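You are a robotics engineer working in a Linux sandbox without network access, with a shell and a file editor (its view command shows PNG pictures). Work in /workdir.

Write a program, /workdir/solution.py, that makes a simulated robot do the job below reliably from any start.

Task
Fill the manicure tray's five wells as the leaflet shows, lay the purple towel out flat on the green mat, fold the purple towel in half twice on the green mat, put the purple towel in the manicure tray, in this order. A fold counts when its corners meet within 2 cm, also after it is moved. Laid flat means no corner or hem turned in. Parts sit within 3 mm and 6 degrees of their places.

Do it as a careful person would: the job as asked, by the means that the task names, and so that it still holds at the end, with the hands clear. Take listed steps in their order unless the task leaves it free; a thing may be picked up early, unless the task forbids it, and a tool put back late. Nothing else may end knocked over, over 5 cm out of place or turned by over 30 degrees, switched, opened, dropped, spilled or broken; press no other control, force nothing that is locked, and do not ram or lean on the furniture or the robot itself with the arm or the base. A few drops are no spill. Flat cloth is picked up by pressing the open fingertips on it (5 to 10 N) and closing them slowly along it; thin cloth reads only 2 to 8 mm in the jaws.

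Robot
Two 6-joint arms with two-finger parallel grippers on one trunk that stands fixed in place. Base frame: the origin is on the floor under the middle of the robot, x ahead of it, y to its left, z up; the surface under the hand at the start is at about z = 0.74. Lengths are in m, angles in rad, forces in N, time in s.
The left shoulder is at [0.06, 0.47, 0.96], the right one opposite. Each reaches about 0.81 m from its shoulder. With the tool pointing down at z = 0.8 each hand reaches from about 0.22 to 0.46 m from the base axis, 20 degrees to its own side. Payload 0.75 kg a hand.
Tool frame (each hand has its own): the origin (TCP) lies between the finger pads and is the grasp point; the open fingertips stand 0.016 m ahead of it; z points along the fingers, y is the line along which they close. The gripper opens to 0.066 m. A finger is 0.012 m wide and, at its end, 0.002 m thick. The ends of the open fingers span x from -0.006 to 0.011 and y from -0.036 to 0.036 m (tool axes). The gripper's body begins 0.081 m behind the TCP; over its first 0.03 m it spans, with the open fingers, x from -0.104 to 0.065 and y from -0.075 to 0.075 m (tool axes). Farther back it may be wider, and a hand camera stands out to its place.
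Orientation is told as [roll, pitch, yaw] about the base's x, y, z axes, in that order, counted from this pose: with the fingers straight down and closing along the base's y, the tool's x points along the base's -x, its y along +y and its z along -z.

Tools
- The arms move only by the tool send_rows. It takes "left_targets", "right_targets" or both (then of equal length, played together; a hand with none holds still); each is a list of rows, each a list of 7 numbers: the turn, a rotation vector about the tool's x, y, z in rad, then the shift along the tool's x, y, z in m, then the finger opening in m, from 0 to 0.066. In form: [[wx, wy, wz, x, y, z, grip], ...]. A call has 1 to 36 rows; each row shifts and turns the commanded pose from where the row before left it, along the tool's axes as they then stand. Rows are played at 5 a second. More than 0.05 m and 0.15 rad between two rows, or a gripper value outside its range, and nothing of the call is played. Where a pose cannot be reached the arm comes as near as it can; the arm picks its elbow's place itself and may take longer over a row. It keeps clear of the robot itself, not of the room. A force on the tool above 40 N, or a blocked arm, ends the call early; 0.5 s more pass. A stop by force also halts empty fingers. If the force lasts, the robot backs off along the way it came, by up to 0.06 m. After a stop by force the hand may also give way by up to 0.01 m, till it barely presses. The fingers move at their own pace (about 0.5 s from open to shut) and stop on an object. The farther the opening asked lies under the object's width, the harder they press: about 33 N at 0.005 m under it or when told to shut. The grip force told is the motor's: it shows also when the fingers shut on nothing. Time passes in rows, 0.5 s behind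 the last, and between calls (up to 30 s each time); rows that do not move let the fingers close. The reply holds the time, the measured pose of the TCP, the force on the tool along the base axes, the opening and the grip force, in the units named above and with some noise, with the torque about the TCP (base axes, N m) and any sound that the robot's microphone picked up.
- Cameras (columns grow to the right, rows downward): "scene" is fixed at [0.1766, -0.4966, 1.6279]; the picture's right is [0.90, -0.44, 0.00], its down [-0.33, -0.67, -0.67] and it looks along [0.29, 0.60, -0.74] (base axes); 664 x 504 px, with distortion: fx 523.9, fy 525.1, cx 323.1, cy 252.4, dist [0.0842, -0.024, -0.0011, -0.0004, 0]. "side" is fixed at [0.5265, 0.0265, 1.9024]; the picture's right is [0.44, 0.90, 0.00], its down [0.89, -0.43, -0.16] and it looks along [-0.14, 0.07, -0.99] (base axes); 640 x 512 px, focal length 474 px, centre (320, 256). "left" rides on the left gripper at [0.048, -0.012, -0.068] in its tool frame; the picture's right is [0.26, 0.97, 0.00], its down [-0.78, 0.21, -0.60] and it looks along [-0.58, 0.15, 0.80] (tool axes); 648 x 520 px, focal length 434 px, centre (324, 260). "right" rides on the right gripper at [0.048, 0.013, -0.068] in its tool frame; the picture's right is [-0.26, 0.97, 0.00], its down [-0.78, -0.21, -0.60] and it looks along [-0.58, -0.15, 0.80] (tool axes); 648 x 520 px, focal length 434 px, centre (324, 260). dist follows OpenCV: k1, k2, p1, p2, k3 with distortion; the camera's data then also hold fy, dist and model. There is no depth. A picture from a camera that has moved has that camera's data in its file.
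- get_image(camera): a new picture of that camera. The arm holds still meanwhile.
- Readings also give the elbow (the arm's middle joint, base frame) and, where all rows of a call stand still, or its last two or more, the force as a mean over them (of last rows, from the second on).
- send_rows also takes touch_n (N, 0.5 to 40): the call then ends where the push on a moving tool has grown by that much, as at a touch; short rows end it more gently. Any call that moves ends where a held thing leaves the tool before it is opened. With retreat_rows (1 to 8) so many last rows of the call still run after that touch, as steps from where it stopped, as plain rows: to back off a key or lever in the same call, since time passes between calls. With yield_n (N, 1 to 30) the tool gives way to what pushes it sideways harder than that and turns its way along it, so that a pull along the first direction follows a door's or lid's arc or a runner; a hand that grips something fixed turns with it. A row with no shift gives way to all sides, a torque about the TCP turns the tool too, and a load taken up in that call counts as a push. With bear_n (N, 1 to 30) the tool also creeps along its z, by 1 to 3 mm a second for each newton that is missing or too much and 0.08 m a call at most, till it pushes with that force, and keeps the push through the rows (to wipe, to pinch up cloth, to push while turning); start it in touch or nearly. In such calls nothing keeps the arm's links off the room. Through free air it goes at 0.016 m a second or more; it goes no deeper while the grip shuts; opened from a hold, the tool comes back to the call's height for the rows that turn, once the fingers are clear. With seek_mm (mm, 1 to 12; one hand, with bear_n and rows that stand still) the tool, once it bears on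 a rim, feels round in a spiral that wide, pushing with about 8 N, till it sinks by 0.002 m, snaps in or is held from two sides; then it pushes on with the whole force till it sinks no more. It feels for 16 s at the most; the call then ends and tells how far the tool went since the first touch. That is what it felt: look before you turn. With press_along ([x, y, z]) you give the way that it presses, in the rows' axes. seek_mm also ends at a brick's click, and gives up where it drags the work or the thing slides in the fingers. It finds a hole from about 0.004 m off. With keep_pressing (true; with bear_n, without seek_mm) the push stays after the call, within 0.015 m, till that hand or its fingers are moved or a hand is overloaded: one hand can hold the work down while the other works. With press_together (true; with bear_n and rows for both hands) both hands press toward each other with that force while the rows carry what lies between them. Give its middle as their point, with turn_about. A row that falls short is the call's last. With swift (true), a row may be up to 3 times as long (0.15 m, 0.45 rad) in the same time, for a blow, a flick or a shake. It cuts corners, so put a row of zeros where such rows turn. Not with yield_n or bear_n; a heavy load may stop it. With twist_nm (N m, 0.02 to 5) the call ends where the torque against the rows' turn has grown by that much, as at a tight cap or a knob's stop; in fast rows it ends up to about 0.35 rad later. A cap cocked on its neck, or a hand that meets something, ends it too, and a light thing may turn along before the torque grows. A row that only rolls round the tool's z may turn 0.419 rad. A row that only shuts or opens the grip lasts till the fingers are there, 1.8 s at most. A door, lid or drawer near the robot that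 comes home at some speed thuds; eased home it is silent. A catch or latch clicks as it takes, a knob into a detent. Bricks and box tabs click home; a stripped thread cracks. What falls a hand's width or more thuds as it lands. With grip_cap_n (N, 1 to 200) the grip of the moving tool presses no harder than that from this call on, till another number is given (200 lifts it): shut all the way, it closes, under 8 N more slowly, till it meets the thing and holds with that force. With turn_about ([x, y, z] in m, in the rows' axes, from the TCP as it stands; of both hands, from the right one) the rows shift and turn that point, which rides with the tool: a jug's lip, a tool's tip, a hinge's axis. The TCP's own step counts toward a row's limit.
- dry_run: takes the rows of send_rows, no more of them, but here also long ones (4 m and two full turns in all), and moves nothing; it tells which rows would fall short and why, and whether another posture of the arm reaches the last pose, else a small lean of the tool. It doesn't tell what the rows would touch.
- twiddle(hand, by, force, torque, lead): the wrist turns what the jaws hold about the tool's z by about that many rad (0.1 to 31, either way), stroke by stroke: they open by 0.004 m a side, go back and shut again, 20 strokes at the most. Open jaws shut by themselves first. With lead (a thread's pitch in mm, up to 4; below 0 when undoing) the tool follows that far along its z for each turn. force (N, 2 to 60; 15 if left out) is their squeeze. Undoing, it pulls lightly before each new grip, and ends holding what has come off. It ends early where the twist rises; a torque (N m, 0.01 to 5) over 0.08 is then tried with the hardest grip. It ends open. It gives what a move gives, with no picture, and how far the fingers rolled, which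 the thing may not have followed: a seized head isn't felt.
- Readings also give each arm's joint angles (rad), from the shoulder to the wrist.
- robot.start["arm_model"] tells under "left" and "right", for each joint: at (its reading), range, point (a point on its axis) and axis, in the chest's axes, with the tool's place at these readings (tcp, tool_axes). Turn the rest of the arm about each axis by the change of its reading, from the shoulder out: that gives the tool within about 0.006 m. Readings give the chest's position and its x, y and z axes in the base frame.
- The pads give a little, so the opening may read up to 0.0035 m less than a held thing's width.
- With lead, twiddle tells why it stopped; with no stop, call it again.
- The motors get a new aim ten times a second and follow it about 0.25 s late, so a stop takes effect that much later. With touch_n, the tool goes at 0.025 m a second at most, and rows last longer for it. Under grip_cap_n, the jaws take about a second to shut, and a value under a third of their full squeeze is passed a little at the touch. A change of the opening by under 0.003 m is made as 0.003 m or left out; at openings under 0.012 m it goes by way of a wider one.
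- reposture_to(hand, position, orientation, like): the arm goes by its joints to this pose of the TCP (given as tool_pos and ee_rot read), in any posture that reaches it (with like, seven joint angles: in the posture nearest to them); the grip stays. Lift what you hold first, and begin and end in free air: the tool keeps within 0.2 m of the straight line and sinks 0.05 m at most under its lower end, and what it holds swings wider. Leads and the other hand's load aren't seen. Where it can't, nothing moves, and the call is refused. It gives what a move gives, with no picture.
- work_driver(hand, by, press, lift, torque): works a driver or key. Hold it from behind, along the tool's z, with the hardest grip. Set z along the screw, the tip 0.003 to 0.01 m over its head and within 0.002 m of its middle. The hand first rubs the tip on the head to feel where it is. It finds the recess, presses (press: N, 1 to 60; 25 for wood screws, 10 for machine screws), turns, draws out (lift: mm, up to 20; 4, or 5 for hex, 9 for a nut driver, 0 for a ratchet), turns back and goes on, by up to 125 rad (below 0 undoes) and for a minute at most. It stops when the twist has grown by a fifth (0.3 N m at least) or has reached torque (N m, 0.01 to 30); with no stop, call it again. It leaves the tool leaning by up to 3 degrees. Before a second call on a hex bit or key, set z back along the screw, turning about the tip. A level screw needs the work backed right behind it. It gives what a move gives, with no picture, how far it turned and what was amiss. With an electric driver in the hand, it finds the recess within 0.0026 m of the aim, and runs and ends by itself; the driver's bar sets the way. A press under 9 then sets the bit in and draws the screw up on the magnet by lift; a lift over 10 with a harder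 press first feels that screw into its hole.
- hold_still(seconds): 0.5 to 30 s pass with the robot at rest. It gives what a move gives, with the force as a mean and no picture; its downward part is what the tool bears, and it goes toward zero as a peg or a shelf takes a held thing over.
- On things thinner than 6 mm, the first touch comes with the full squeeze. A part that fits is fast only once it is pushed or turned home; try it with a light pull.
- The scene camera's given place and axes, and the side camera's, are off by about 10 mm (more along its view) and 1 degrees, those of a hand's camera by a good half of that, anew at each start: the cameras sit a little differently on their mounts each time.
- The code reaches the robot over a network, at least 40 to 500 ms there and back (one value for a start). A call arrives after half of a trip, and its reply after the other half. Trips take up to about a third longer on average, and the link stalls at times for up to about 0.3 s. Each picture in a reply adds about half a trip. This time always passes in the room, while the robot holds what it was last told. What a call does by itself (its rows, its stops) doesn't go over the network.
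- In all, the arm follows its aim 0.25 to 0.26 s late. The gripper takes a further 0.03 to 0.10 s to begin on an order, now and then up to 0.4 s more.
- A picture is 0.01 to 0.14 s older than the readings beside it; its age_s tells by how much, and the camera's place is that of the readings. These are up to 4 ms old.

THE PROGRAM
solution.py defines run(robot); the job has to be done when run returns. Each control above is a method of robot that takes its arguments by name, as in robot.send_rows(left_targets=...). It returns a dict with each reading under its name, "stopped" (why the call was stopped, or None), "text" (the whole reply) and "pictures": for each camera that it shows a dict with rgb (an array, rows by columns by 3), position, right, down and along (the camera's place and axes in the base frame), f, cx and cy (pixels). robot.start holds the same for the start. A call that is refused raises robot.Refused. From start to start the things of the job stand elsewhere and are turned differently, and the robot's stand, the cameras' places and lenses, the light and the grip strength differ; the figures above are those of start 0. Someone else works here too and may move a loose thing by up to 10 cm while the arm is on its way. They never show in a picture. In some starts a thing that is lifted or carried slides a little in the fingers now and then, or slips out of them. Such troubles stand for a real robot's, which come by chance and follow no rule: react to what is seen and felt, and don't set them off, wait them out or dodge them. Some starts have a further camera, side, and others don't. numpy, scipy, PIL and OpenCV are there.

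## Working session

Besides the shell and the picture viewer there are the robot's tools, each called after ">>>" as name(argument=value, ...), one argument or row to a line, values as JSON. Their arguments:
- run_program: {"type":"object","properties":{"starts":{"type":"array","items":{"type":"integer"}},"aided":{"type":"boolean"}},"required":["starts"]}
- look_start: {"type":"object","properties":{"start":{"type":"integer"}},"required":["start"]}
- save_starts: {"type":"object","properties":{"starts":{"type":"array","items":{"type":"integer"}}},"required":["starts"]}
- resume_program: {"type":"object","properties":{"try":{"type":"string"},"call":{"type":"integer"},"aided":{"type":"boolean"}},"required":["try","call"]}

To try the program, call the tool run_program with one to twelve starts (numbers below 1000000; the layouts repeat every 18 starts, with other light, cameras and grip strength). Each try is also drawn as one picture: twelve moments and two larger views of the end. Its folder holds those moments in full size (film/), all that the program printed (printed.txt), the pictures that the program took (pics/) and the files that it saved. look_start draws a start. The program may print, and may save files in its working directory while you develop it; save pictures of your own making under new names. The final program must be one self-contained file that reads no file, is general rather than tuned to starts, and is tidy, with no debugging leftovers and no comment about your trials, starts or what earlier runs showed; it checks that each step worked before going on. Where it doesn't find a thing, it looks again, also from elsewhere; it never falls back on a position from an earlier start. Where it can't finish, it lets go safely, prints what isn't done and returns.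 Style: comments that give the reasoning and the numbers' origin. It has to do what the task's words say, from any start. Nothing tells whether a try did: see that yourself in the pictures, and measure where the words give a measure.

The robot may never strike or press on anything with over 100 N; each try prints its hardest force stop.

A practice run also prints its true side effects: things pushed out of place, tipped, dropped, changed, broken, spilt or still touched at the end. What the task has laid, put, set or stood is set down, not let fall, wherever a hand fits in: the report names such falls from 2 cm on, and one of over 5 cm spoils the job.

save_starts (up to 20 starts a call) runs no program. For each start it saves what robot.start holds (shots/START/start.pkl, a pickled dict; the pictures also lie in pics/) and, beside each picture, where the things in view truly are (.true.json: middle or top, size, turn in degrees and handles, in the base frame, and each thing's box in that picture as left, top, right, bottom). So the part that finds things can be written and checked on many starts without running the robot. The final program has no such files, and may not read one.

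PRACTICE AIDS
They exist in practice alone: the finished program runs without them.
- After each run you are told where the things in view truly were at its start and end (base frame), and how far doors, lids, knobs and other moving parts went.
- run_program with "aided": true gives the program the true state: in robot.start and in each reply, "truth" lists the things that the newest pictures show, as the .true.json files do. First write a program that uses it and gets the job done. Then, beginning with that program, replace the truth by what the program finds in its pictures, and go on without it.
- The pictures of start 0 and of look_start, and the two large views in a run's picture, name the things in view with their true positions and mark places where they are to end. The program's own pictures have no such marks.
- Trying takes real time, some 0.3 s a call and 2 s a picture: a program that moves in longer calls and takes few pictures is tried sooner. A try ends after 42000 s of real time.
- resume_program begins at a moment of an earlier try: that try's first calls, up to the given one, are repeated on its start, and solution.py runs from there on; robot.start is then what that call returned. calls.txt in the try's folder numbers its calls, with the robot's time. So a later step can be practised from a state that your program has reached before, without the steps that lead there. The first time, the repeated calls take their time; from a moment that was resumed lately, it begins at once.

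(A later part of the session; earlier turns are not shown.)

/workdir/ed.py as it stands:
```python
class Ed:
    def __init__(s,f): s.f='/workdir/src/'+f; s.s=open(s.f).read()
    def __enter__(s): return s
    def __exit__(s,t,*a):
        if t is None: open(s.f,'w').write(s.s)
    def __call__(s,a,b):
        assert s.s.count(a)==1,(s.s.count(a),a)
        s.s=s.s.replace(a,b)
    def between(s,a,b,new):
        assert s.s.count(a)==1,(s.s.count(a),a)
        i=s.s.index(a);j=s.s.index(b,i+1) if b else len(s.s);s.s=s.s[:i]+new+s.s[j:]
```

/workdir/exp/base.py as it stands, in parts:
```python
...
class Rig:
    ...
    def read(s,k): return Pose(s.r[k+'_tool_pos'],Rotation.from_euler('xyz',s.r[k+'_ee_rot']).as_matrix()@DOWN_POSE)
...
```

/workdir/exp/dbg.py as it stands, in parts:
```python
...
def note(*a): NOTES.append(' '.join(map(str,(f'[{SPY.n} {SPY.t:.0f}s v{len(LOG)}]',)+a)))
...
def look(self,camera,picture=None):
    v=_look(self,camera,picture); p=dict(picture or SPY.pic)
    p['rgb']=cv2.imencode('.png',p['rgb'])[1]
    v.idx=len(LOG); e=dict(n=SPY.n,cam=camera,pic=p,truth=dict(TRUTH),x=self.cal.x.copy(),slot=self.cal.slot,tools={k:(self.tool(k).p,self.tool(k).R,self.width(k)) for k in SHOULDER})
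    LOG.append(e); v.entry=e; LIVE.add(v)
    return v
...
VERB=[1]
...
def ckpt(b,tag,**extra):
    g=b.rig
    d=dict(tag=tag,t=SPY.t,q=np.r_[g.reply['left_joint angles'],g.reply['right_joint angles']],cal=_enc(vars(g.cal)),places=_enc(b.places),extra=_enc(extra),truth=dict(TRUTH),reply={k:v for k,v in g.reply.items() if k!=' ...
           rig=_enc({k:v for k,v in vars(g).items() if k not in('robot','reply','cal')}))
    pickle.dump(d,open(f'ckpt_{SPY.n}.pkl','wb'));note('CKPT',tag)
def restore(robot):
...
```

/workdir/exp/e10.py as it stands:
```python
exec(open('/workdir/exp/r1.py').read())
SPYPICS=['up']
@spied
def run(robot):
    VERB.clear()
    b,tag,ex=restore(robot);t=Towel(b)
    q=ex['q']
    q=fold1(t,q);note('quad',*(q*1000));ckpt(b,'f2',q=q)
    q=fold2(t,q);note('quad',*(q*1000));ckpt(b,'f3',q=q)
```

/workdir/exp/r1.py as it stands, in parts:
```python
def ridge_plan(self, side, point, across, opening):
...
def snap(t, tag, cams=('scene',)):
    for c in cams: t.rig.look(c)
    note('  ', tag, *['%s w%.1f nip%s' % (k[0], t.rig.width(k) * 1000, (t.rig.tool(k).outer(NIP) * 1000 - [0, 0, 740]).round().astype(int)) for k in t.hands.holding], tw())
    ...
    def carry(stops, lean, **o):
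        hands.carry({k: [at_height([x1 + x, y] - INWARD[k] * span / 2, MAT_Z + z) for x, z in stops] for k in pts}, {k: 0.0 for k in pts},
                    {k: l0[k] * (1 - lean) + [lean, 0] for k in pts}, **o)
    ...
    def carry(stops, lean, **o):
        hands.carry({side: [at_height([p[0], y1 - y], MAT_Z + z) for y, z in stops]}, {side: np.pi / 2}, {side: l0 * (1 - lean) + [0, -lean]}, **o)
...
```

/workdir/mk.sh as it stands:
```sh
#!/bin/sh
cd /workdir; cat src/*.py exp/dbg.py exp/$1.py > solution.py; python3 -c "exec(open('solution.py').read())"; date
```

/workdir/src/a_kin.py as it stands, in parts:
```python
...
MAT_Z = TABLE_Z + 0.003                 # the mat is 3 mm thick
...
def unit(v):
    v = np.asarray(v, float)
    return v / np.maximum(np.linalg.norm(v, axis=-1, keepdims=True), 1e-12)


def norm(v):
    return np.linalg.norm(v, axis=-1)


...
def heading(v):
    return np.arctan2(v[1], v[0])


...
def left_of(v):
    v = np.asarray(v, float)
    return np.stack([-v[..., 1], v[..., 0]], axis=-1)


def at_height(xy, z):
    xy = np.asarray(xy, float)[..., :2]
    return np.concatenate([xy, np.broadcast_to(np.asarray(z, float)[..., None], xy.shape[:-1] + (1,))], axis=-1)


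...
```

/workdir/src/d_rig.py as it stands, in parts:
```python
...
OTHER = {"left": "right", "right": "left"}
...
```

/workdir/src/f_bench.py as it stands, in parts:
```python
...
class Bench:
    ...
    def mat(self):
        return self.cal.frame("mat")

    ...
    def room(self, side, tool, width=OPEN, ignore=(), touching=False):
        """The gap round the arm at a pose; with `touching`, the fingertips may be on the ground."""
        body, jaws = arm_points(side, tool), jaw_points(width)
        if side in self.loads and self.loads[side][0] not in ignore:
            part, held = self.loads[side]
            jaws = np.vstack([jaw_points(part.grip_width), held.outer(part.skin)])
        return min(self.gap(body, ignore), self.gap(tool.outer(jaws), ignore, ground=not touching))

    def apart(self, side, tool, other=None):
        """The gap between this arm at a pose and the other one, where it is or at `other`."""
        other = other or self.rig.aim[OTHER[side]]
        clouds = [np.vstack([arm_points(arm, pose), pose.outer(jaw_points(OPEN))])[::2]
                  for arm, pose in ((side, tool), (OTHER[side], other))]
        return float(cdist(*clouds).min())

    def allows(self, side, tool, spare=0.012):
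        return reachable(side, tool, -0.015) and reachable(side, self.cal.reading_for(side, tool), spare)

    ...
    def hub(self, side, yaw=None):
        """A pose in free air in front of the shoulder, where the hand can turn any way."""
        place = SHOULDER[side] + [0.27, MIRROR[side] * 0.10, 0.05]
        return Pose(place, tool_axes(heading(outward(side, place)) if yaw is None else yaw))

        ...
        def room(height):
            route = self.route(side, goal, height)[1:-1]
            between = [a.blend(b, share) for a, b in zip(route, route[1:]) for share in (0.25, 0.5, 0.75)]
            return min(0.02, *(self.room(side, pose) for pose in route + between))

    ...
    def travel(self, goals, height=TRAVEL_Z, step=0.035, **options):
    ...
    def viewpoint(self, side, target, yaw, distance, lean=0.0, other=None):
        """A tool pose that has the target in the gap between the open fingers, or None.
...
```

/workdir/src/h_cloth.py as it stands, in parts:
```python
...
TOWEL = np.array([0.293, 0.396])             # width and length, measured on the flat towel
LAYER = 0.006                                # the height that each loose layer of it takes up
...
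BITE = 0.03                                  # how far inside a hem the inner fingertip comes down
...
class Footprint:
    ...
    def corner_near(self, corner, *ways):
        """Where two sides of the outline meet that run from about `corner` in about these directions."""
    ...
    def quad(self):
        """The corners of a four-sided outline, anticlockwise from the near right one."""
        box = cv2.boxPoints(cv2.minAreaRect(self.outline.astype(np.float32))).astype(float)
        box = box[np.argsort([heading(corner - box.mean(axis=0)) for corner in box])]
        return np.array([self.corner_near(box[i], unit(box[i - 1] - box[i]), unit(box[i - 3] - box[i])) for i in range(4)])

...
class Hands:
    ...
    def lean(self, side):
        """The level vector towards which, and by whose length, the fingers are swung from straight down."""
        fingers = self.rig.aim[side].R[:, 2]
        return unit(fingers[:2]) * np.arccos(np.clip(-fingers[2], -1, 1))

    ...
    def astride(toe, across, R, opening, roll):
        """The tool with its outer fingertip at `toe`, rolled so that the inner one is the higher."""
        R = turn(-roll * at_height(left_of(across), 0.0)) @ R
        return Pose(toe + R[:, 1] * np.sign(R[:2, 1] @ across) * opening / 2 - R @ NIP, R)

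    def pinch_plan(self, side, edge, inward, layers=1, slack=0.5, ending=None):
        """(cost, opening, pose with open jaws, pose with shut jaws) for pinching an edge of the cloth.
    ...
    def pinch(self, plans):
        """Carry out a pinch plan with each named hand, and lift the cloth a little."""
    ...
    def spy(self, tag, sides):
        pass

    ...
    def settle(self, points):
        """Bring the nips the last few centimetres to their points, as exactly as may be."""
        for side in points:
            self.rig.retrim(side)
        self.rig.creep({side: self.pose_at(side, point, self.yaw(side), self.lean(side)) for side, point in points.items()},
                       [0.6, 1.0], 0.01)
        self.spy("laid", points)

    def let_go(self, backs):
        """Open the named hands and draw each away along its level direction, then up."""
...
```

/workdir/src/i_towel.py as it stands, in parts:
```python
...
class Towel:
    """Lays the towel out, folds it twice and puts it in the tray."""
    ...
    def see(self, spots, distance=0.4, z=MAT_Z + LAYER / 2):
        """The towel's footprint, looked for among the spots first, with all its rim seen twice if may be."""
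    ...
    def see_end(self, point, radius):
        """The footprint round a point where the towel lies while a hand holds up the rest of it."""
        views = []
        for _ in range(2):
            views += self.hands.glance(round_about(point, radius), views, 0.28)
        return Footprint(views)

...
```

```bash
cd /workdir && sed -i "s/    q=ex\['q'\]/    q=ex['q'] if 'q' in ex and tag!='lay1' else t.see(np.array(TRUTH['purple towel']['own_corners'])[:,:2],.45).quad();note('quad',*(q*1000))/" exp/e10.py && ./mk.sh e10
```

```text
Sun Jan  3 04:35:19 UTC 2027
```

>>> resume_program(
  try="013_start5",
  call=370,
  aided=true,
)

```text
start 5: the program ran to its end; ended at 670 s after 53 calls; force stops 0; side effects: none; picture: runs/016_start5/film.png
truly, at the start (base frame, m): manicure tray middle [0.559, 0.52, 0.751], turned -3.0 degrees; red polish bottle middle [0.359, 0.629, 0.775], turned 39.0 degrees; remover bottle middle [0.343, 0.471, 0.789], turned -26.0 degrees; cuticle cream jar middle [0.32, 0.401, 0.76], turned 110.0 degrees; pink polish bottle middle [0.371, -0.231, 0.775], turned -52.0 degrees; nail buffer block middle [0.407, -0.166, 0.785], turned -103.0 degrees; purple towel middle [0.572, -0.206, 0.761], its own corners [[0.533, -0.09, 0.76], [0.516, -0.24, 0.743], [0.626, -0.323, 0.743], [0.591, -0.155, 0.783]], 26% lying open; green mat top [0.511, 0.12, 0.743], turned 90.0 degrees; manicure tray top [0.528, 0.521, 0.746], turned 87.0 degrees
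truly, at the end (base frame, m): manicure tray middle [0.557, 0.519, 0.751], turned -2.0 degrees; red polish bottle middle [0.658, 0.458, 0.783], turned -94.0 degrees; remover bottle middle [0.665, 0.614, 0.797], turned -93.0 degrees; cuticle cream jar middle [0.661, 0.512, 0.768], turned -13.0 degrees; pink polish bottle middle [0.656, 0.411, 0.783], turned -93.0 degrees; nail buffer block middle [0.663, 0.565, 0.793], turned -90.0 degrees; purple towel middle [0.422, 0.238, 0.756], its own corners [[0.494, 0.164, 0.746], [0.482, 0.129, 0.755], [0.475, 0.115, 0.746], [0.481, 0.148, 0.748]], 27% lying open; green mat top [0.511, 0.12, 0.743], turned 90.0 degrees; manicure tray top [0.526, 0.521, 0.746], turned 88.0 degrees
[53 670s v25] end real 305 cpu 9 MB 205
```

```bash
cd /workdir && cut -c1-230 runs/016_start5/notes.txt; C=1 python3 show.py 4 0.6 016_5 4:12 13 16:25
```

```text
[0 0s v0] restored lay1 577.8 578.4 0.0
[5 584s v4] footprint 0.1154 636,-91:45 641,301:90 340,-79:96 362,311:98 | 642,308,6 634,-80,15 342,-85,11 360,313,6 open 0.98 top 16
[8 591s v6] footprint 0.1152 639,301:94 342,-81:99 362,309:102 633,-73:108 | 642,308,6 634,-80,15 342,-85,11 360,313,6 open 0.98 top 16
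[8 591s v6] quad [340.1 -84. ] [634.  -79.3] [642.6 299.5] [359.9 311.6]
[12 602s v6]    down l w40.3 nip[504 286   6] miss[ -3   1 -11] r w38.8 nip[490 -62   5] miss[ -3  -2 -12] 
[13 605s v6]    shut l w3.8 nip[507 285   6] miss[ -5   2 -11] r w3.9 nip[492 -60   5] miss[ -5  -4 -12] 
[16 606s v8]    up l w3.6 nip[491 291  29] miss[ 9 -3 19] r w3.8 nip[480 -71  17] miss[ 7  7 30] 622,303,6 610,-88,13 356,-84,11 371,309,6 open 0.9 top 41
[20 610s v11]    hung l w3.7 nip[574 234 156] r w3.6 nip[ 573 -115  157] 593,257,25 592,-134,25 556,-137,23 579,253,20 open 0.13 top 170
[24 616s v14]    laid l w3.7 nip[360 236  22] r w3.5 nip[ 360 -117   21] 489,259,11 495,-137,11 490,-141,3 483,256,6 open 0.49 top 34
[25 618s v14]    open l w21.7 nip[360 235  22] miss[-1 -1  1] r w21.6 nip[ 359 -117   20] miss[0 3 3] 
[30 627s v16] footprint 0.0587 350,249:91 485,255:98 348,-135:100 485,-139:106 | 490,259,11 495,-137,11 490,-141,3 484,256,6 open 0.5 top 33
[33 630s v18] footprint 0.0588 350,249:95 485,255:98 348,-135:100 489,-137:102 | 490,259,11 495,-137,11 490,-141,3 484,256,6 open 0.5 top 33
[33 630s v18] quad [ 343.5 -137.7] [ 492.4 -140.5] [487.8 253.6] [352.7 250.6]
[33 630s v18] CKPT f2
[38 645s v18]    down l w62.8 nip[424  52   8] miss[ -5   5 -14] 
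[39 648s v18]    shut l w9.3 nip[426  50   8] miss[ -6   6 -14] 
[41 650s v19]    up l w9.0 nip[412  64  22] miss[ 6 -7 26] 494,233,11 492,-109,11 487,-114,6 488,229,6 open 0.43 top 52
[44 653s v21]    hung l w8.9 nip[414  42 192] 486,70,19 476,21,15 472,25,6 479,54,16 open 0.08 top 218
[47 660s v23]    laid l w8.7 nip[417 309  30] 494,164,6 481,129,15 475,116,6 481,148,8 open 0.26 top 48
[48 661s v23]    open l w26.7 nip[417 308  30] miss[2 1 3] 
[53 670s v25] footprint 0.0333 499,335:98 356,341:106 465,114:110 336,144:111 | 494,164,6 482,129,15 475,115,6 481,148,8 open 0.27 top 41
[53 670s v25] quad [333.1 139.8] [476.  112.6] [501.2 336.2] [356.8 347.3]
[53 670s v25] CKPT f3
[53 670s v25] end real 305 cpu 9 MB 205
```

View /workdir/v/m.png

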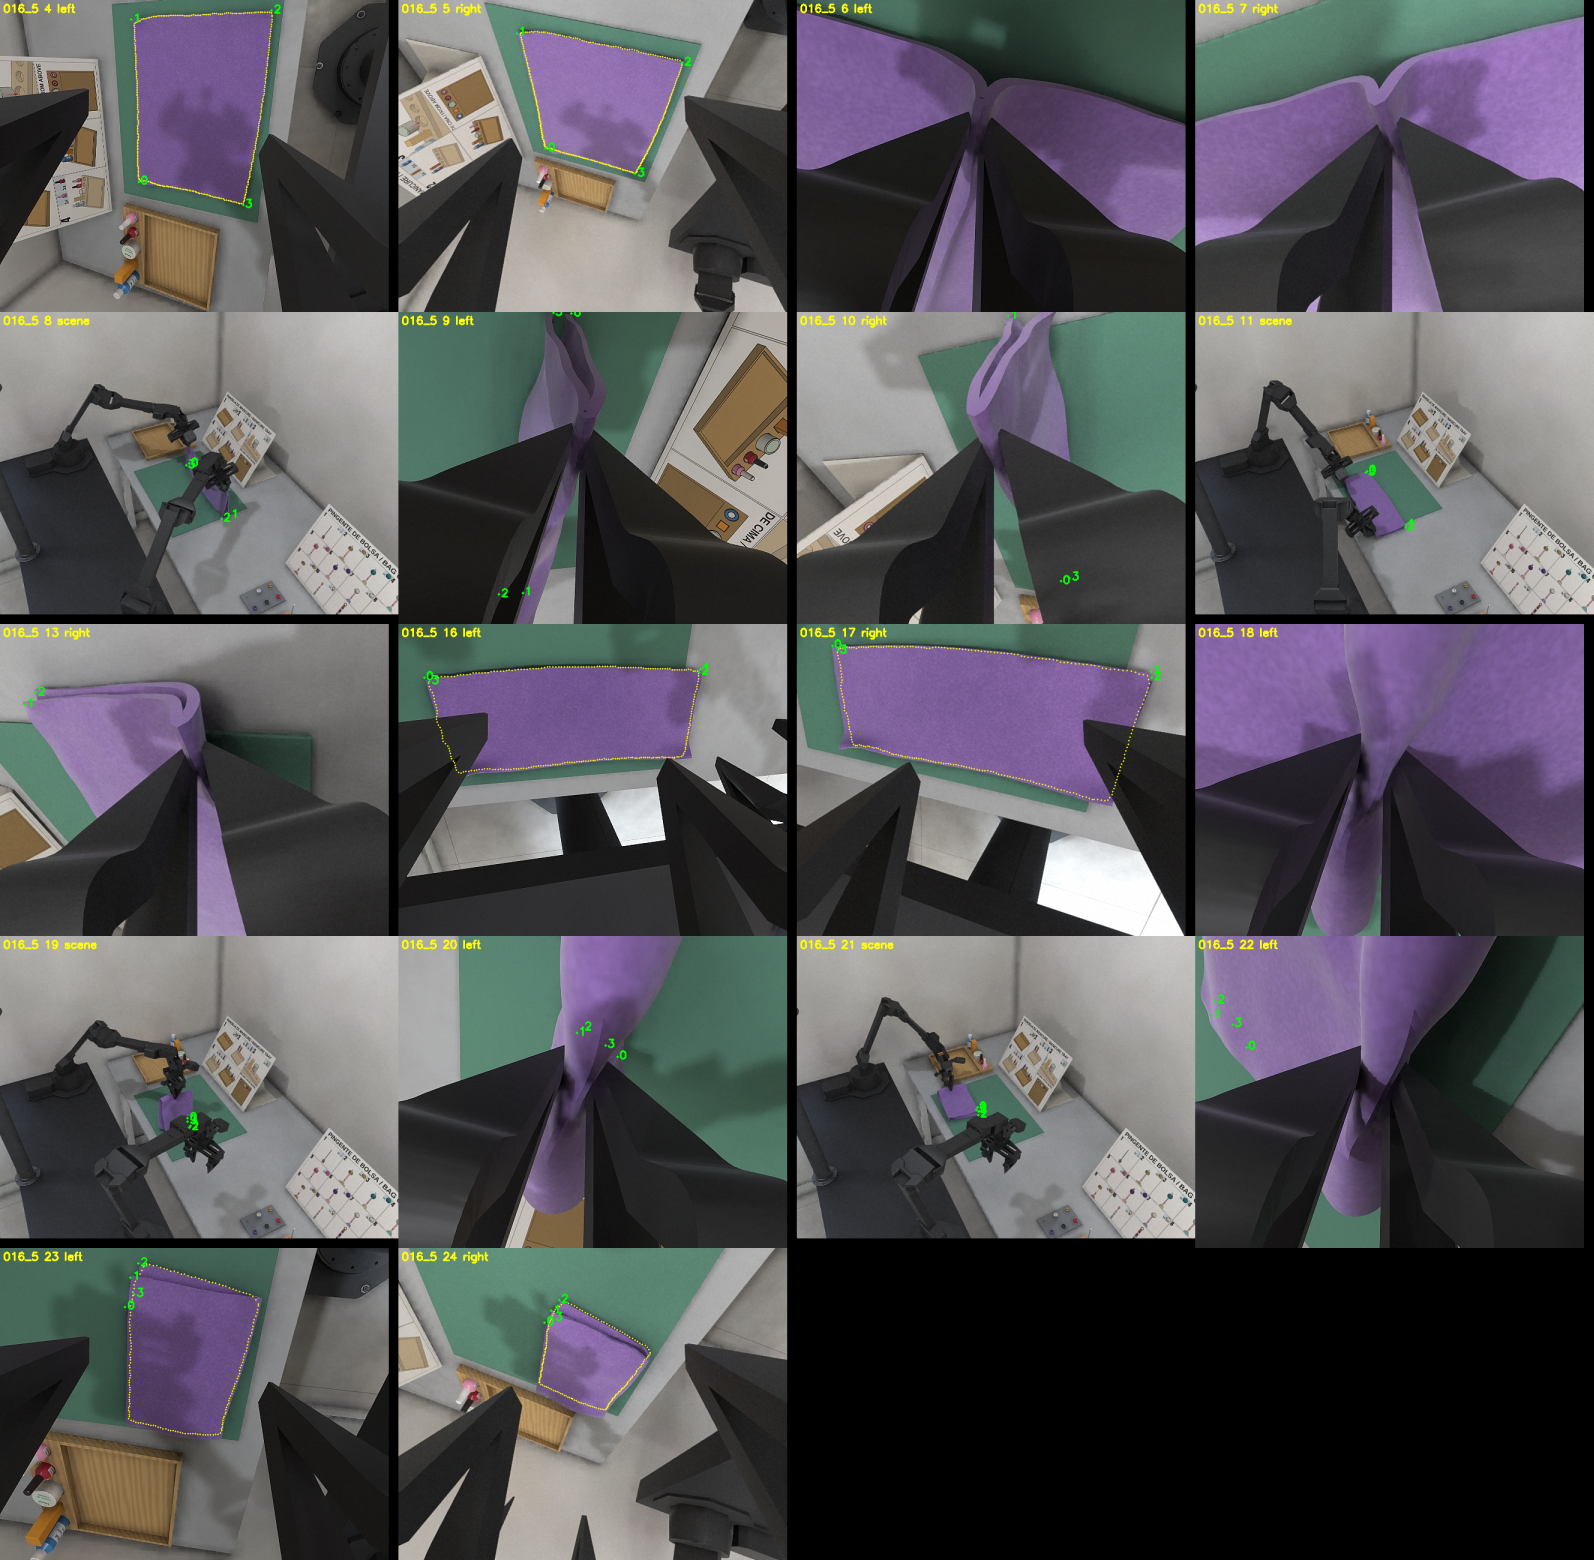

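```bash
cd /workdir && python3 - <<'EOF'
from ed import Ed
with Ed('h_cloth.py') as r:
    r('''                    best = (cost, opening, wide, shut)
        return best
''','''                    # The more the hand rolls on as it shuts, the less the layers are bent and drawn apart.
                    scoops = (self.astride(at_height(pin, level), across, R, 0.0, more) for more in np.arange(scoop, 1.5 * roll, -0.05))
                    best = (cost, opening, wide, next((tool for tool in scoops if fits(tool, 0.015)), shut))
        return best
''')
    r('''                if (all(self.bench.allows(side, tool, 0.008) for tool in (wide, shut))
                        and self.bench.room(side, wide, opening, ["tray"], touching=True) > 0.004):
''','''                if fits(wide, opening) and fits(shut, 0.0):
''')
    r('''        bite, margin = BITE''','''        def fits(tool, width):
            return self.bench.allows(side, tool, 0.008) and self.bench.room(side, tool, width, ["tray"], touching=True) > 0.004

        bite, margin = BITE''')
    r("layers=1, slack=0.5, ending=None):","layers=1, slack=0.5, ending=None, scoop=0.0):")
EOF
cat >> exp/r1.py <<'EOF'
def rel(tag):
    C=np.array(TRUTH['purple towel']['own_corners'])*1000;C=C[np.argsort(C[:,2])] if 0 else C
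    note('RESULT',tag,'spread %.0f'%cdist(C[:,:2],C[:,:2]).max(),*[(c-np.r_[C[:,:2].mean(0),740]).round().astype(int) for c in C])
def fold2e(self, corners, share=0.6, scoop=0.6, lean=0.6, short=0.02):
    hands, side = self.hands, "left"
    near_right, far_right, far_left, near_left = corners
    along = unit(near_left + far_left - near_right - far_right)
    start, end = near_left + share * (far_left - near_left), near_right + share * (far_right - near_right)
    hands.pinch({side: hands.pinch_plan(side, start, -along, 2, slack=0.15, scoop=scoop)})
    note('lean', hands.lean(side) * 57)
    draw = self.bench.mat.p[1] + 0.02 - end[1]
    draw = min(draw, 0.11 - end[1])
    end = end + draw * along
    faces = {side: heading(-along)}
    hands.carry({side: [at_height(start - 0.02 * along, MAT_Z + 0.1), at_height(start + 0.01 * along, MAT_Z + 0.08 + draw),
                        at_height(end + 0.17 * along, MAT_Z + 0.18), at_height(end + 0.12 * along, MAT_Z + 0.15)]},
                faces, step=0.015)
    hands.spy("high", [side])
    shape = self.see_end(end, 0.1)
    self.bench.travel({OTHER[side]: self.bench.hub(OTHER[side])})
    end += along * np.percentile((shape.outline[norm(shape.outline - end) < 0.05] - end) @ along, 30)
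    away = -left_of(along)
    near, far = (shape.corner_near(end + (k - share) * away * TOWEL[0] / 2, along, (1 - 2 * k) * away) for k in (0, 1))
    note('end', near * 1000, far * 1000)
    away = unit(away + unit(far - near))
    along = left_of(away)
    end = far - away * norm(start - far_left) + short * along
    hands.carry({side: [at_height(end + 0.075 * along, MAT_Z + 0.115), at_height(end + 0.03 * along, MAT_Z + 0.07)]},
                {side: heading(-along)}, {side: lean * along}, step=0.015)
    note('lean', hands.lean(side) * 57)
    hands.settle({side: at_height(end, MAT_Z + 0.026)})
    hands.let_go({side: -along})
    packet = self.see([near, far, far + 0.2 * along, near + 0.2 * along], 0.28, MAT_Z + 2 * LAYER).quad()
    rel('fold2')
    return packet
EOF
cat > exp/e10.py <<'EOF'
exec(open('/workdir/exp/r1.py').read())
SPYPICS=['up','down','shut','laid','open']
@spied
def run(robot):
    VERB.clear()
    b,tag,ex=restore(robot);t=Towel(b)
    q=ex['q']
    q=fold2e(t,q);note('quad',*(q*1000));ckpt(b,'f3',q=q)
EOF
./mk.sh e10; grep -n "630\.\|629\." runs/016_start5/calls.txt
```

```text
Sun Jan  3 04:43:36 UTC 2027
401:401 629.7 s send_rows
402:402 629.8 s get_image
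403:403 629.9 s get_image
```

>>> resume_program(
  try="016_start5",
  call=403,
  aided=true,
)

```text
start 5: the program ran to its end; ended at 649 s after 9 calls; force stops 1, the hardest at 47 N; side effects: man towel is still touched; picture: runs/017_start5/film.png
truly, at the start (base frame, m): manicure tray middle [0.559, 0.52, 0.751], turned -3.0 degrees; red polish bottle middle [0.359, 0.629, 0.775], turned 39.0 degrees; remover bottle middle [0.343, 0.471, 0.789], turned -26.0 degrees; cuticle cream jar middle [0.32, 0.401, 0.76], turned 110.0 degrees; pink polish bottle middle [0.371, -0.231, 0.775], turned -52.0 degrees; nail buffer block middle [0.407, -0.166, 0.785], turned -103.0 degrees; purple towel middle [0.572, -0.206, 0.761], its own corners [[0.533, -0.09, 0.76], [0.516, -0.24, 0.743], [0.626, -0.323, 0.743], [0.591, -0.155, 0.783]], 26% lying open; green mat top [0.511, 0.12, 0.743], turned 90.0 degrees; manicure tray top [0.528, 0.521, 0.746], turned 87.0 degrees
truly, at the end (base frame, m): manicure tray middle [0.557, 0.519, 0.751], turned -2.0 degrees; red polish bottle middle [0.658, 0.458, 0.783], turned -94.0 degrees; remover bottle middle [0.665, 0.614, 0.797], turned -93.0 degrees; cuticle cream jar middle [0.661, 0.512, 0.768], turned -13.0 degrees; pink polish bottle middle [0.656, 0.411, 0.783], turned -93.0 degrees; nail buffer block middle [0.663, 0.565, 0.793], turned -90.0 degrees; purple towel middle [0.428, 0.068, 0.749], its own corners [[0.492, 0.269, 0.75], [0.499, -0.127, 0.752], [0.494, -0.131, 0.743], [0.486, 0.267, 0.746]], 50% lying open; green mat top [0.511, 0.12, 0.743], turned 90.0 degrees; manicure tray top [0.526, 0.521, 0.746], turned 88.0 degrees; purple round bead middle [0.456, -0.54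, 0.753], turned -90.0 degrees; white round bead middle [0.506, -0.49, 0.753], turned -90.0 degrees; black round bead middle [0.506, -0.54, 0.753], turned -90.0 degrees; gold flat bead middle [0.556, -0.49, 0.75], turned -90.0 degrees; red round bead middle [0.556, -0.54, 0.753], turned -90.0 degrees; manicure tray leaflet middle [0.84, 0.213, 0.873], turned -89.0 degrees; charm pin middle [0.526, -0.64, 0.813], turned -90.0 degrees
n_path>.Setback: the move was stopped: stopped in row 11 (left hand): the force on the tool passed its limit at 47 N (the readings are from after the stop); the commanded pose is now the measured one

[9 649s v3] end real 181 cpu 1 MB 118
```

```bash
cd /workdir && cut -c1-330 runs/017_start5/notes.txt | head; C=1 python3 show.py 3 0.8 017_5 0:3
```

```text
[0 0s v0] restored f2 629.7 629.9 0.0020000000000000018
[8 646s v3]    down l w44.4 nip[435 238   5] miss[-1  2 -7] 490,258,11 495,-137,11 490,-141,3 485,255,6 open 0.5 top 33
[9 649s v3] !! send_rows stopped in row 11 (left hand): the force on the tool passed its limit at 47 N (the readings are from after the stop); the commanded pose is now the measured one {'stops so far': '1, the hardest at 47 N', 'stopped in row 11 (left hand)': 'the force on the tool passed its limit at 47 N (the readings are fr
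[9 649s v3] ,*(q*1000));ckpt(b,'f3',q=q)
  File "<string>", line 57, in fold2e
  File "solution.py", line 1938, in pinch
    rig.follow({side: [shut[side].shifted(press[side])] for side in plans}, 0.002,
    ~~~~~~~~~~^^^^^^^^^^^^^^^^^^^^^^^^^^^^^^^^^^^^^^^^^^^^^^^^^^^^^^^^^^^^^^^^^^^^
               grips={side: 0.0 for side in plans}, rest=3, grip_cap_n=200)
               ^^^^^^^^^^^^^^^^^^^^^^^^^^^^^^^^^^^^^^^^^^^^^^^^^^^^^^^^^^^^
```

View /workdir/v/m.png

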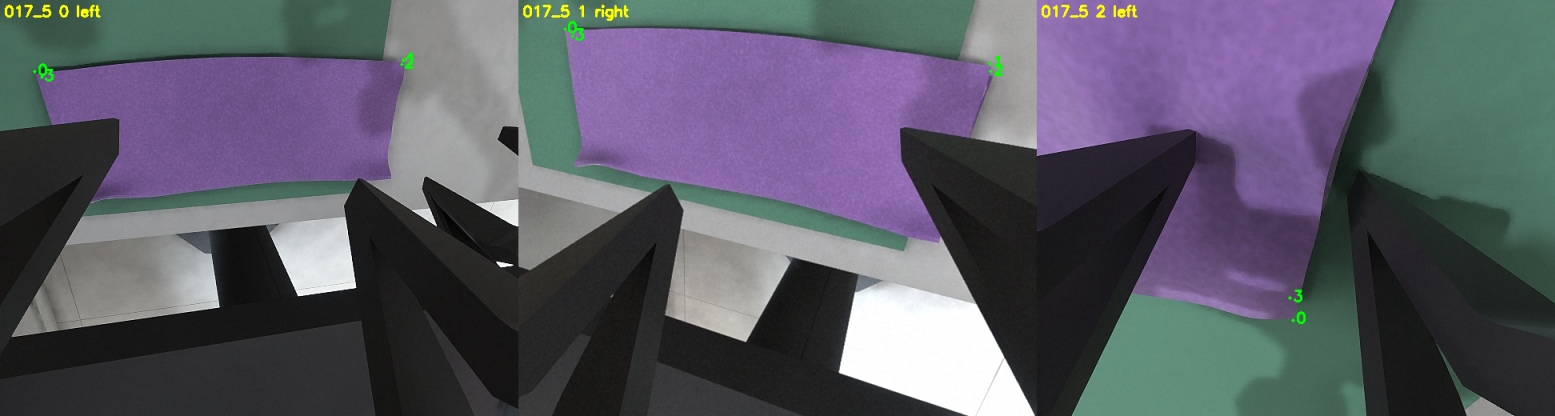

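```bash
cd /workdir && sed -i 's/share=0.6, scoop=0.6/share=0.6, scoop=0.0/' exp/r1.py && ./mk.sh e10
```

```text
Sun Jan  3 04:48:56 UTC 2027
```

>>> resume_program(
  try="016_start5",
  call=403,
  aided=true,
)

```text
start 5: the program ran to its end; ended at 693 s after 34 calls; force stops 0; side effects: none; picture: runs/018_start5/film.png
truly, at the start (base frame, m): manicure tray middle [0.559, 0.52, 0.751], turned -3.0 degrees; red polish bottle middle [0.359, 0.629, 0.775], turned 39.0 degrees; remover bottle middle [0.343, 0.471, 0.789], turned -26.0 degrees; cuticle cream jar middle [0.32, 0.401, 0.76], turned 110.0 degrees; pink polish bottle middle [0.371, -0.231, 0.775], turned -52.0 degrees; nail buffer block middle [0.407, -0.166, 0.785], turned -103.0 degrees; purple towel middle [0.572, -0.206, 0.761], its own corners [[0.533, -0.09, 0.76], [0.516, -0.24, 0.743], [0.626, -0.323, 0.743], [0.591, -0.155, 0.783]], 26% lying open; green mat top [0.511, 0.12, 0.743], turned 90.0 degrees; manicure tray top [0.528, 0.521, 0.746], turned 87.0 degrees
truly, at the end (base frame, m): manicure tray middle [0.557, 0.519, 0.751], turned -2.0 degrees; red polish bottle middle [0.658, 0.458, 0.783], turned -94.0 degrees; remover bottle middle [0.665, 0.614, 0.797], turned -93.0 degrees; cuticle cream jar middle [0.661, 0.512, 0.768], turned -13.0 degrees; pink polish bottle middle [0.656, 0.411, 0.783], turned -93.0 degrees; nail buffer block middle [0.663, 0.565, 0.793], turned -90.0 degrees; purple towel middle [0.425, 0.226, 0.761], its own corners [[0.48, 0.138, 0.756], [0.501, 0.153, 0.749], [0.496, 0.146, 0.746], [0.497, 0.18, 0.791]], 23% lying open; green mat top [0.511, 0.12, 0.743], turned 90.0 degrees; manicure tray top [0.526, 0.521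, 0.746], turned 88.0 degrees; manicure tray leaflet middle [0.84, 0.213, 0.873], turned -89.0 degrees
[34 693s v14] end real 192 cpu 5 MB 223
```

```bash
cd /workdir && cut -c1-230 runs/018_start5/notes.txt; C=1 python3 show.py 4 0.6 018_5 3:11
```

```text
[0 0s v0] restored f2 629.7 629.9 0.0020000000000000018
[8 646s v3]    down l w44.4 nip[435 238   5] miss[-1  2 -7] 490,258,11 495,-137,11 490,-141,3 484,255,6 open 0.5 top 33
[10 649s v4]    shut l w6.6 nip[440 220   7] miss[ -6  -3 -11] 486,239,38 495,-137,11 490,-141,3 474,249,6 open 0.48 top 39
[12 651s v5]    up l w5.4 nip[428 221  33] miss[ 5 -3 14] 482,229,61 498,-132,12 493,-137,3 459,249,27 open 0.47 top 64
[12 651s v5] lean [-0.  -7.6]
[13 659s v5]    high l w4.8 nip[429 232 145] miss[ 5 -2  8] 
[17 665s v7] footprint 0.0564 433,626:45 479,497:89 491,148:112 368,134:117 324,472:130 | 492,228,162 501,154,12 497,147,6 460,260,135 open 0.23 top 176
[18 669s v7] end [364.7 127. ] [500.6 148.4]
[19 672s v7] lean [-2.6 34.1]
[22 674s v8]    laid l w4.6 nip[446 166  30] miss[-1 -2 -1] 484,139,17 500,152,10 496,146,6 468,194,48 open 0.23 top 56
[24 676s v9]    open l w22.6 nip[446 166  28] miss[-1 -2  1] 480,138,17 500,153,10 496,146,6 497,182,48 open 0.23 top 53
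[28 684s v10] footprint 0.0272 475,339:92 360,132:122 489,148:124 504,185:129 354,285:143 412,329:152 | 480,138,16 501,153,9 496,146,6 497,180,51 open 0.23 top 54
[31 689s v12] footprint 0.0268 473,341:83 495,154:114 360,134:126 354,285:142 412,329:150 | 480,138,16 501,153,9 496,146,6 497,180,51 open 0.23 top 54
[34 693s v14] footprint 0.0266 471,339:87 495,154:113 366,130:120 354,285:143 412,329:153 | 480,138,16 501,153,9 496,146,6 497,180,51 open 0.23 top 54
[34 693s v14] RESULT fold2 spread 45 [-14 -16  16] [ 8 -1  9] [ 2 -8  6] [ 4 26 51]
[34 693s v14] quad [362.7 124.7] [498.4 147.3] [469.8 343. ] [344.7 276.4]
[34 693s v14] CKPT f3
[34 693s v14] end real 192 cpu 5 MB 223
```

View /workdir/v/m.png

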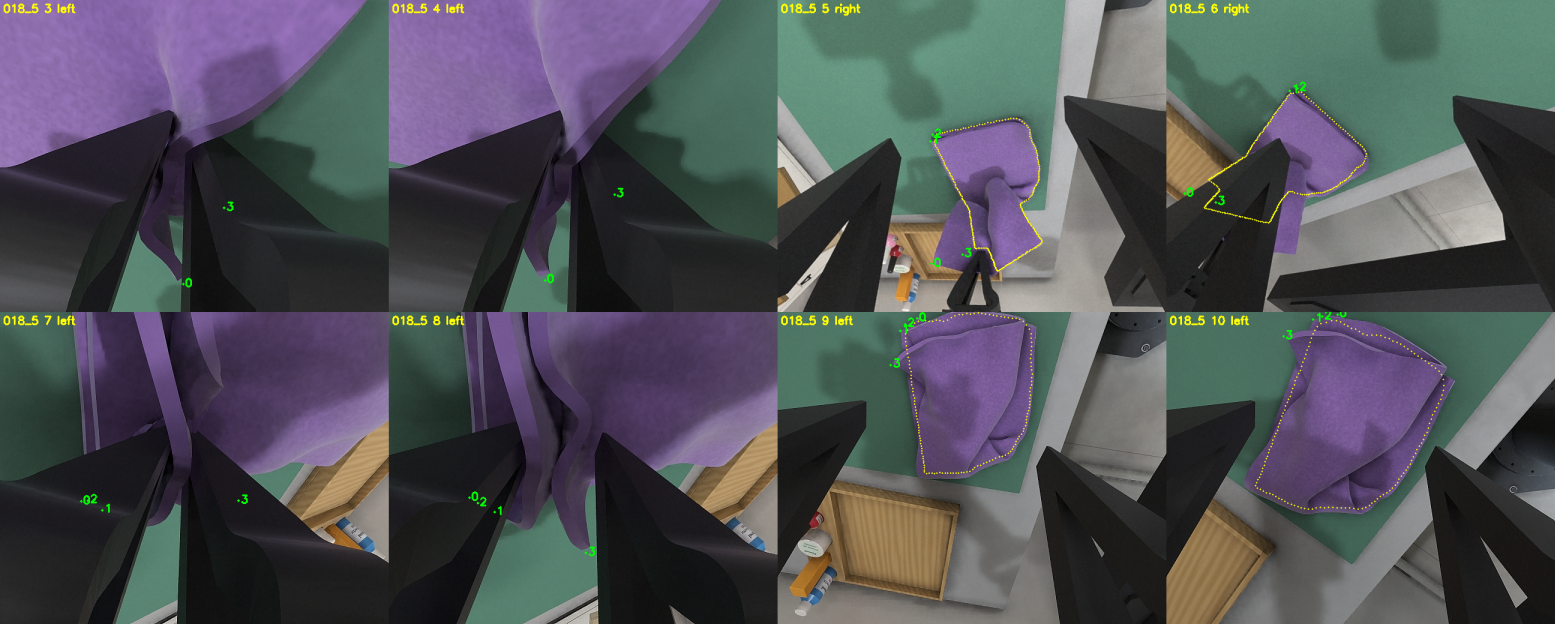

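```bash
cd /workdir && cat >> exp/r1.py <<'EOF'
def fold2(t, corners, delta=0.0, share=0.5, opening=0.064, side='left', lean=0.7, zend=0.03):
    hands = t.hands
    nr, fr, fl, nl = corners
    along = unit(nl + fl - nr - fr)
    p = (nr + nl) / 2 * (1 - share) + (fr + fl) / 2 * share + delta * along
    hands.pinch({side: hands.ridge_plan(side, p, along, opening)})
    l0 = hands.lean(side)
    y1 = t.bench.mat.p[1] + 0.15
    def carry(stops, lean, **o):
        hands.carry({side: [at_height([p[0], y1 - y], MAT_Z + z) for y, z in stops]}, {side: np.pi / 2}, {side: l0 * (1 - lean) + [0, -lean]}, **o)
    carry([(y1 - p[1], 0.23), (0.24, 0.235)], 0.0, step=0.018, rest=2)
    snap(t, 'hung', ('scene', 'left'))
    carry([(0.235, 0.18), (0.16, 0.14)], 0.2, step=0.012)
    snap(t, 'touch')
    carry([(0.08, 0.09)], lean * 0.7, step=0.012)
    snap(t, 'mid')
    carry([(0.0, zend)], lean, step=0.012)
    snap(t, 'laid', ('left',))
    hands.let_go({side: np.array([0, 1.0])})
    q = t.see(np.array([p[0], y1 - 0.08]) + [[-.07, -.1], [.07, -.1], [.07, .1], [-.07, .1]], 0.28, MAT_Z + 2 * LAYER).quad()
    rel('fold2')
    return q
def side_look(t, point, yaw, lean=0.0, side='left', d=0.2):
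    tool = t.bench.viewpoint(side, at_height(point, MAT_Z + 0.01), yaw, d, lean)
    t.bench.travel({side: tool, OTHER[side]: t.bench.hub(OTHER[side])}, rest=1)
    t.rig.look(side)
EOF
cat > exp/e10.py <<'EOF'
exec(open('/workdir/exp/r1.py').read())
SPYPICS=['up']
@spied
def run(robot):
    VERB.clear()
    b,tag,ex=restore(robot);t=Towel(b)
    q=ex['q']
    q=fold2(t,q,delta=-0.013,share=0.75);note('quad',*(q*1000));ckpt(b,'f3',q=q)
    side_look(t,(q[1]+q[2])/2,0.0,-0.5)
EOF
./mk.sh e10
```

```text
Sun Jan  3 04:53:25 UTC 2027
```

>>> resume_program(
  try="016_start5",
  call=403,
  aided=true,
)

```text
start 5: the program ran to its end; ended at 682 s after 30 calls; force stops 0; side effects: none; picture: runs/019_start5/film.png
truly, at the start (base frame, m): manicure tray middle [0.559, 0.52, 0.751], turned -3.0 degrees; red polish bottle middle [0.359, 0.629, 0.775], turned 39.0 degrees; remover bottle middle [0.343, 0.471, 0.789], turned -26.0 degrees; cuticle cream jar middle [0.32, 0.401, 0.76], turned 110.0 degrees; pink polish bottle middle [0.371, -0.231, 0.775], turned -52.0 degrees; nail buffer block middle [0.407, -0.166, 0.785], turned -103.0 degrees; purple towel middle [0.572, -0.206, 0.761], its own corners [[0.533, -0.09, 0.76], [0.516, -0.24, 0.743], [0.626, -0.323, 0.743], [0.591, -0.155, 0.783]], 26% lying open; green mat top [0.511, 0.12, 0.743], turned 90.0 degrees; manicure tray top [0.528, 0.521, 0.746], turned 87.0 degrees
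truly, at the end (base frame, m): manicure tray middle [0.557, 0.519, 0.751], turned -2.0 degrees; red polish bottle middle [0.658, 0.458, 0.783], turned -94.0 degrees; remover bottle middle [0.665, 0.614, 0.797], turned -93.0 degrees; cuticle cream jar middle [0.661, 0.512, 0.768], turned -13.0 degrees; pink polish bottle middle [0.656, 0.411, 0.783], turned -93.0 degrees; nail buffer block middle [0.663, 0.565, 0.793], turned -90.0 degrees; purple towel middle [0.442, 0.194, 0.757], its own corners [[0.534, 0.114, 0.749], [0.521, 0.121, 0.767], [0.517, 0.111, 0.765], [0.515, 0.1, 0.754]], 26% lying open; green mat top [0.511, 0.12, 0.743], turned 90.0 degrees; manicure tray top [0.526, 0.521, 0.746], turned 88.0 degrees; white round bead middle [0.506, -0.49, 0.753], turned -90.0 degrees; purple round bead middle [0.456, -0.54, 0.753], turned -90.0 degrees; manicure tray leaflet middle [0.84, 0.213, 0.873], turned -89.0 degrees; black round bead middle [0.506, -0.54, 0.753], turned -90.0 degrees; gold flat bead middle [0.556, -0.49, 0.75], turned -90.0 degrees; red round bead middle [0.556, -0.54, 0.753], turned -90.0 degrees; charm pin middle [0.526, -0.64, 0.813], turned -90.0 degrees
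[30 682s v13] end real 147 cpu 4 MB 200
```

```bash
cd /workdir && cut -c1-230 runs/019_start5/notes.txt; n=$(grep -o ' v[0-9]*\] end' runs/019_start5/notes.txt | tr -dc 0-9); C=1 python3 show.py 3 0.8 019_5 2 3 4 7 $((n-2)) $((n-1))
```

```text
[0 0s v0] restored f2 629.7 629.9 0.0020000000000000018
[7 646s v2]    down l w62.7 nip[460  39   8] miss[ -5   4 -15] 
[8 648s v2]    shut l w11.8 nip[462  38   8] miss[ -7   5 -15] 
[10 650s v3]    up l w8.8 nip[451  49  21] miss[ 4 -5 26] 507,227,11 513,-100,12 510,-106,6 501,225,6 open 0.43 top 54
[13 653s v5]    hung l w8.7 nip[453  30 214] 538,67,45 534,9,78 532,42,61 527,52,37 open 0.09 top 248
[15 657s v6]    touch l w8.7 nip[452 112 122] 534,64,10 522,63,28 516,52,27 520,46,14 open 0.15 top 150
[17 660s v7]    mid l w8.7 nip[450 191  77] 534,66,9 522,71,28 515,61,26 516,51,14 open 0.22 top 101
[19 662s v8]    laid l w8.7 nip[454 268  30] 534,115,10 521,122,27 516,112,26 515,100,14 open 0.25 top 54
[20 663s v8]    open l w26.7 nip[453 269  29] miss[1 0 4] 
[25 672s v10] footprint 0.0298 495,309:88 358,275:115 521,114:127 406,94:135 376,130:154 | 534,114,9 521,121,27 517,111,25 515,100,14 open 0.26 top 49
[28 676s v12] footprint 0.0291 495,301:94 356,271:107 523,116:124 412,92:140 | 534,114,9 521,121,27 517,111,25 515,100,14 open 0.26 top 49
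[28 676s v12] RESULT fold2 spread 24 [12  2  9] [-1 10 27] [-5  0 25] [ -7 -12  14]
[28 676s v12] quad [394.8  90.9] [528. 103.] [494.4 306.3] [352.7 274.5]
[28 676s v12] CKPT f3
[30 682s v13] end real 147 cpu 4 MB 200
```

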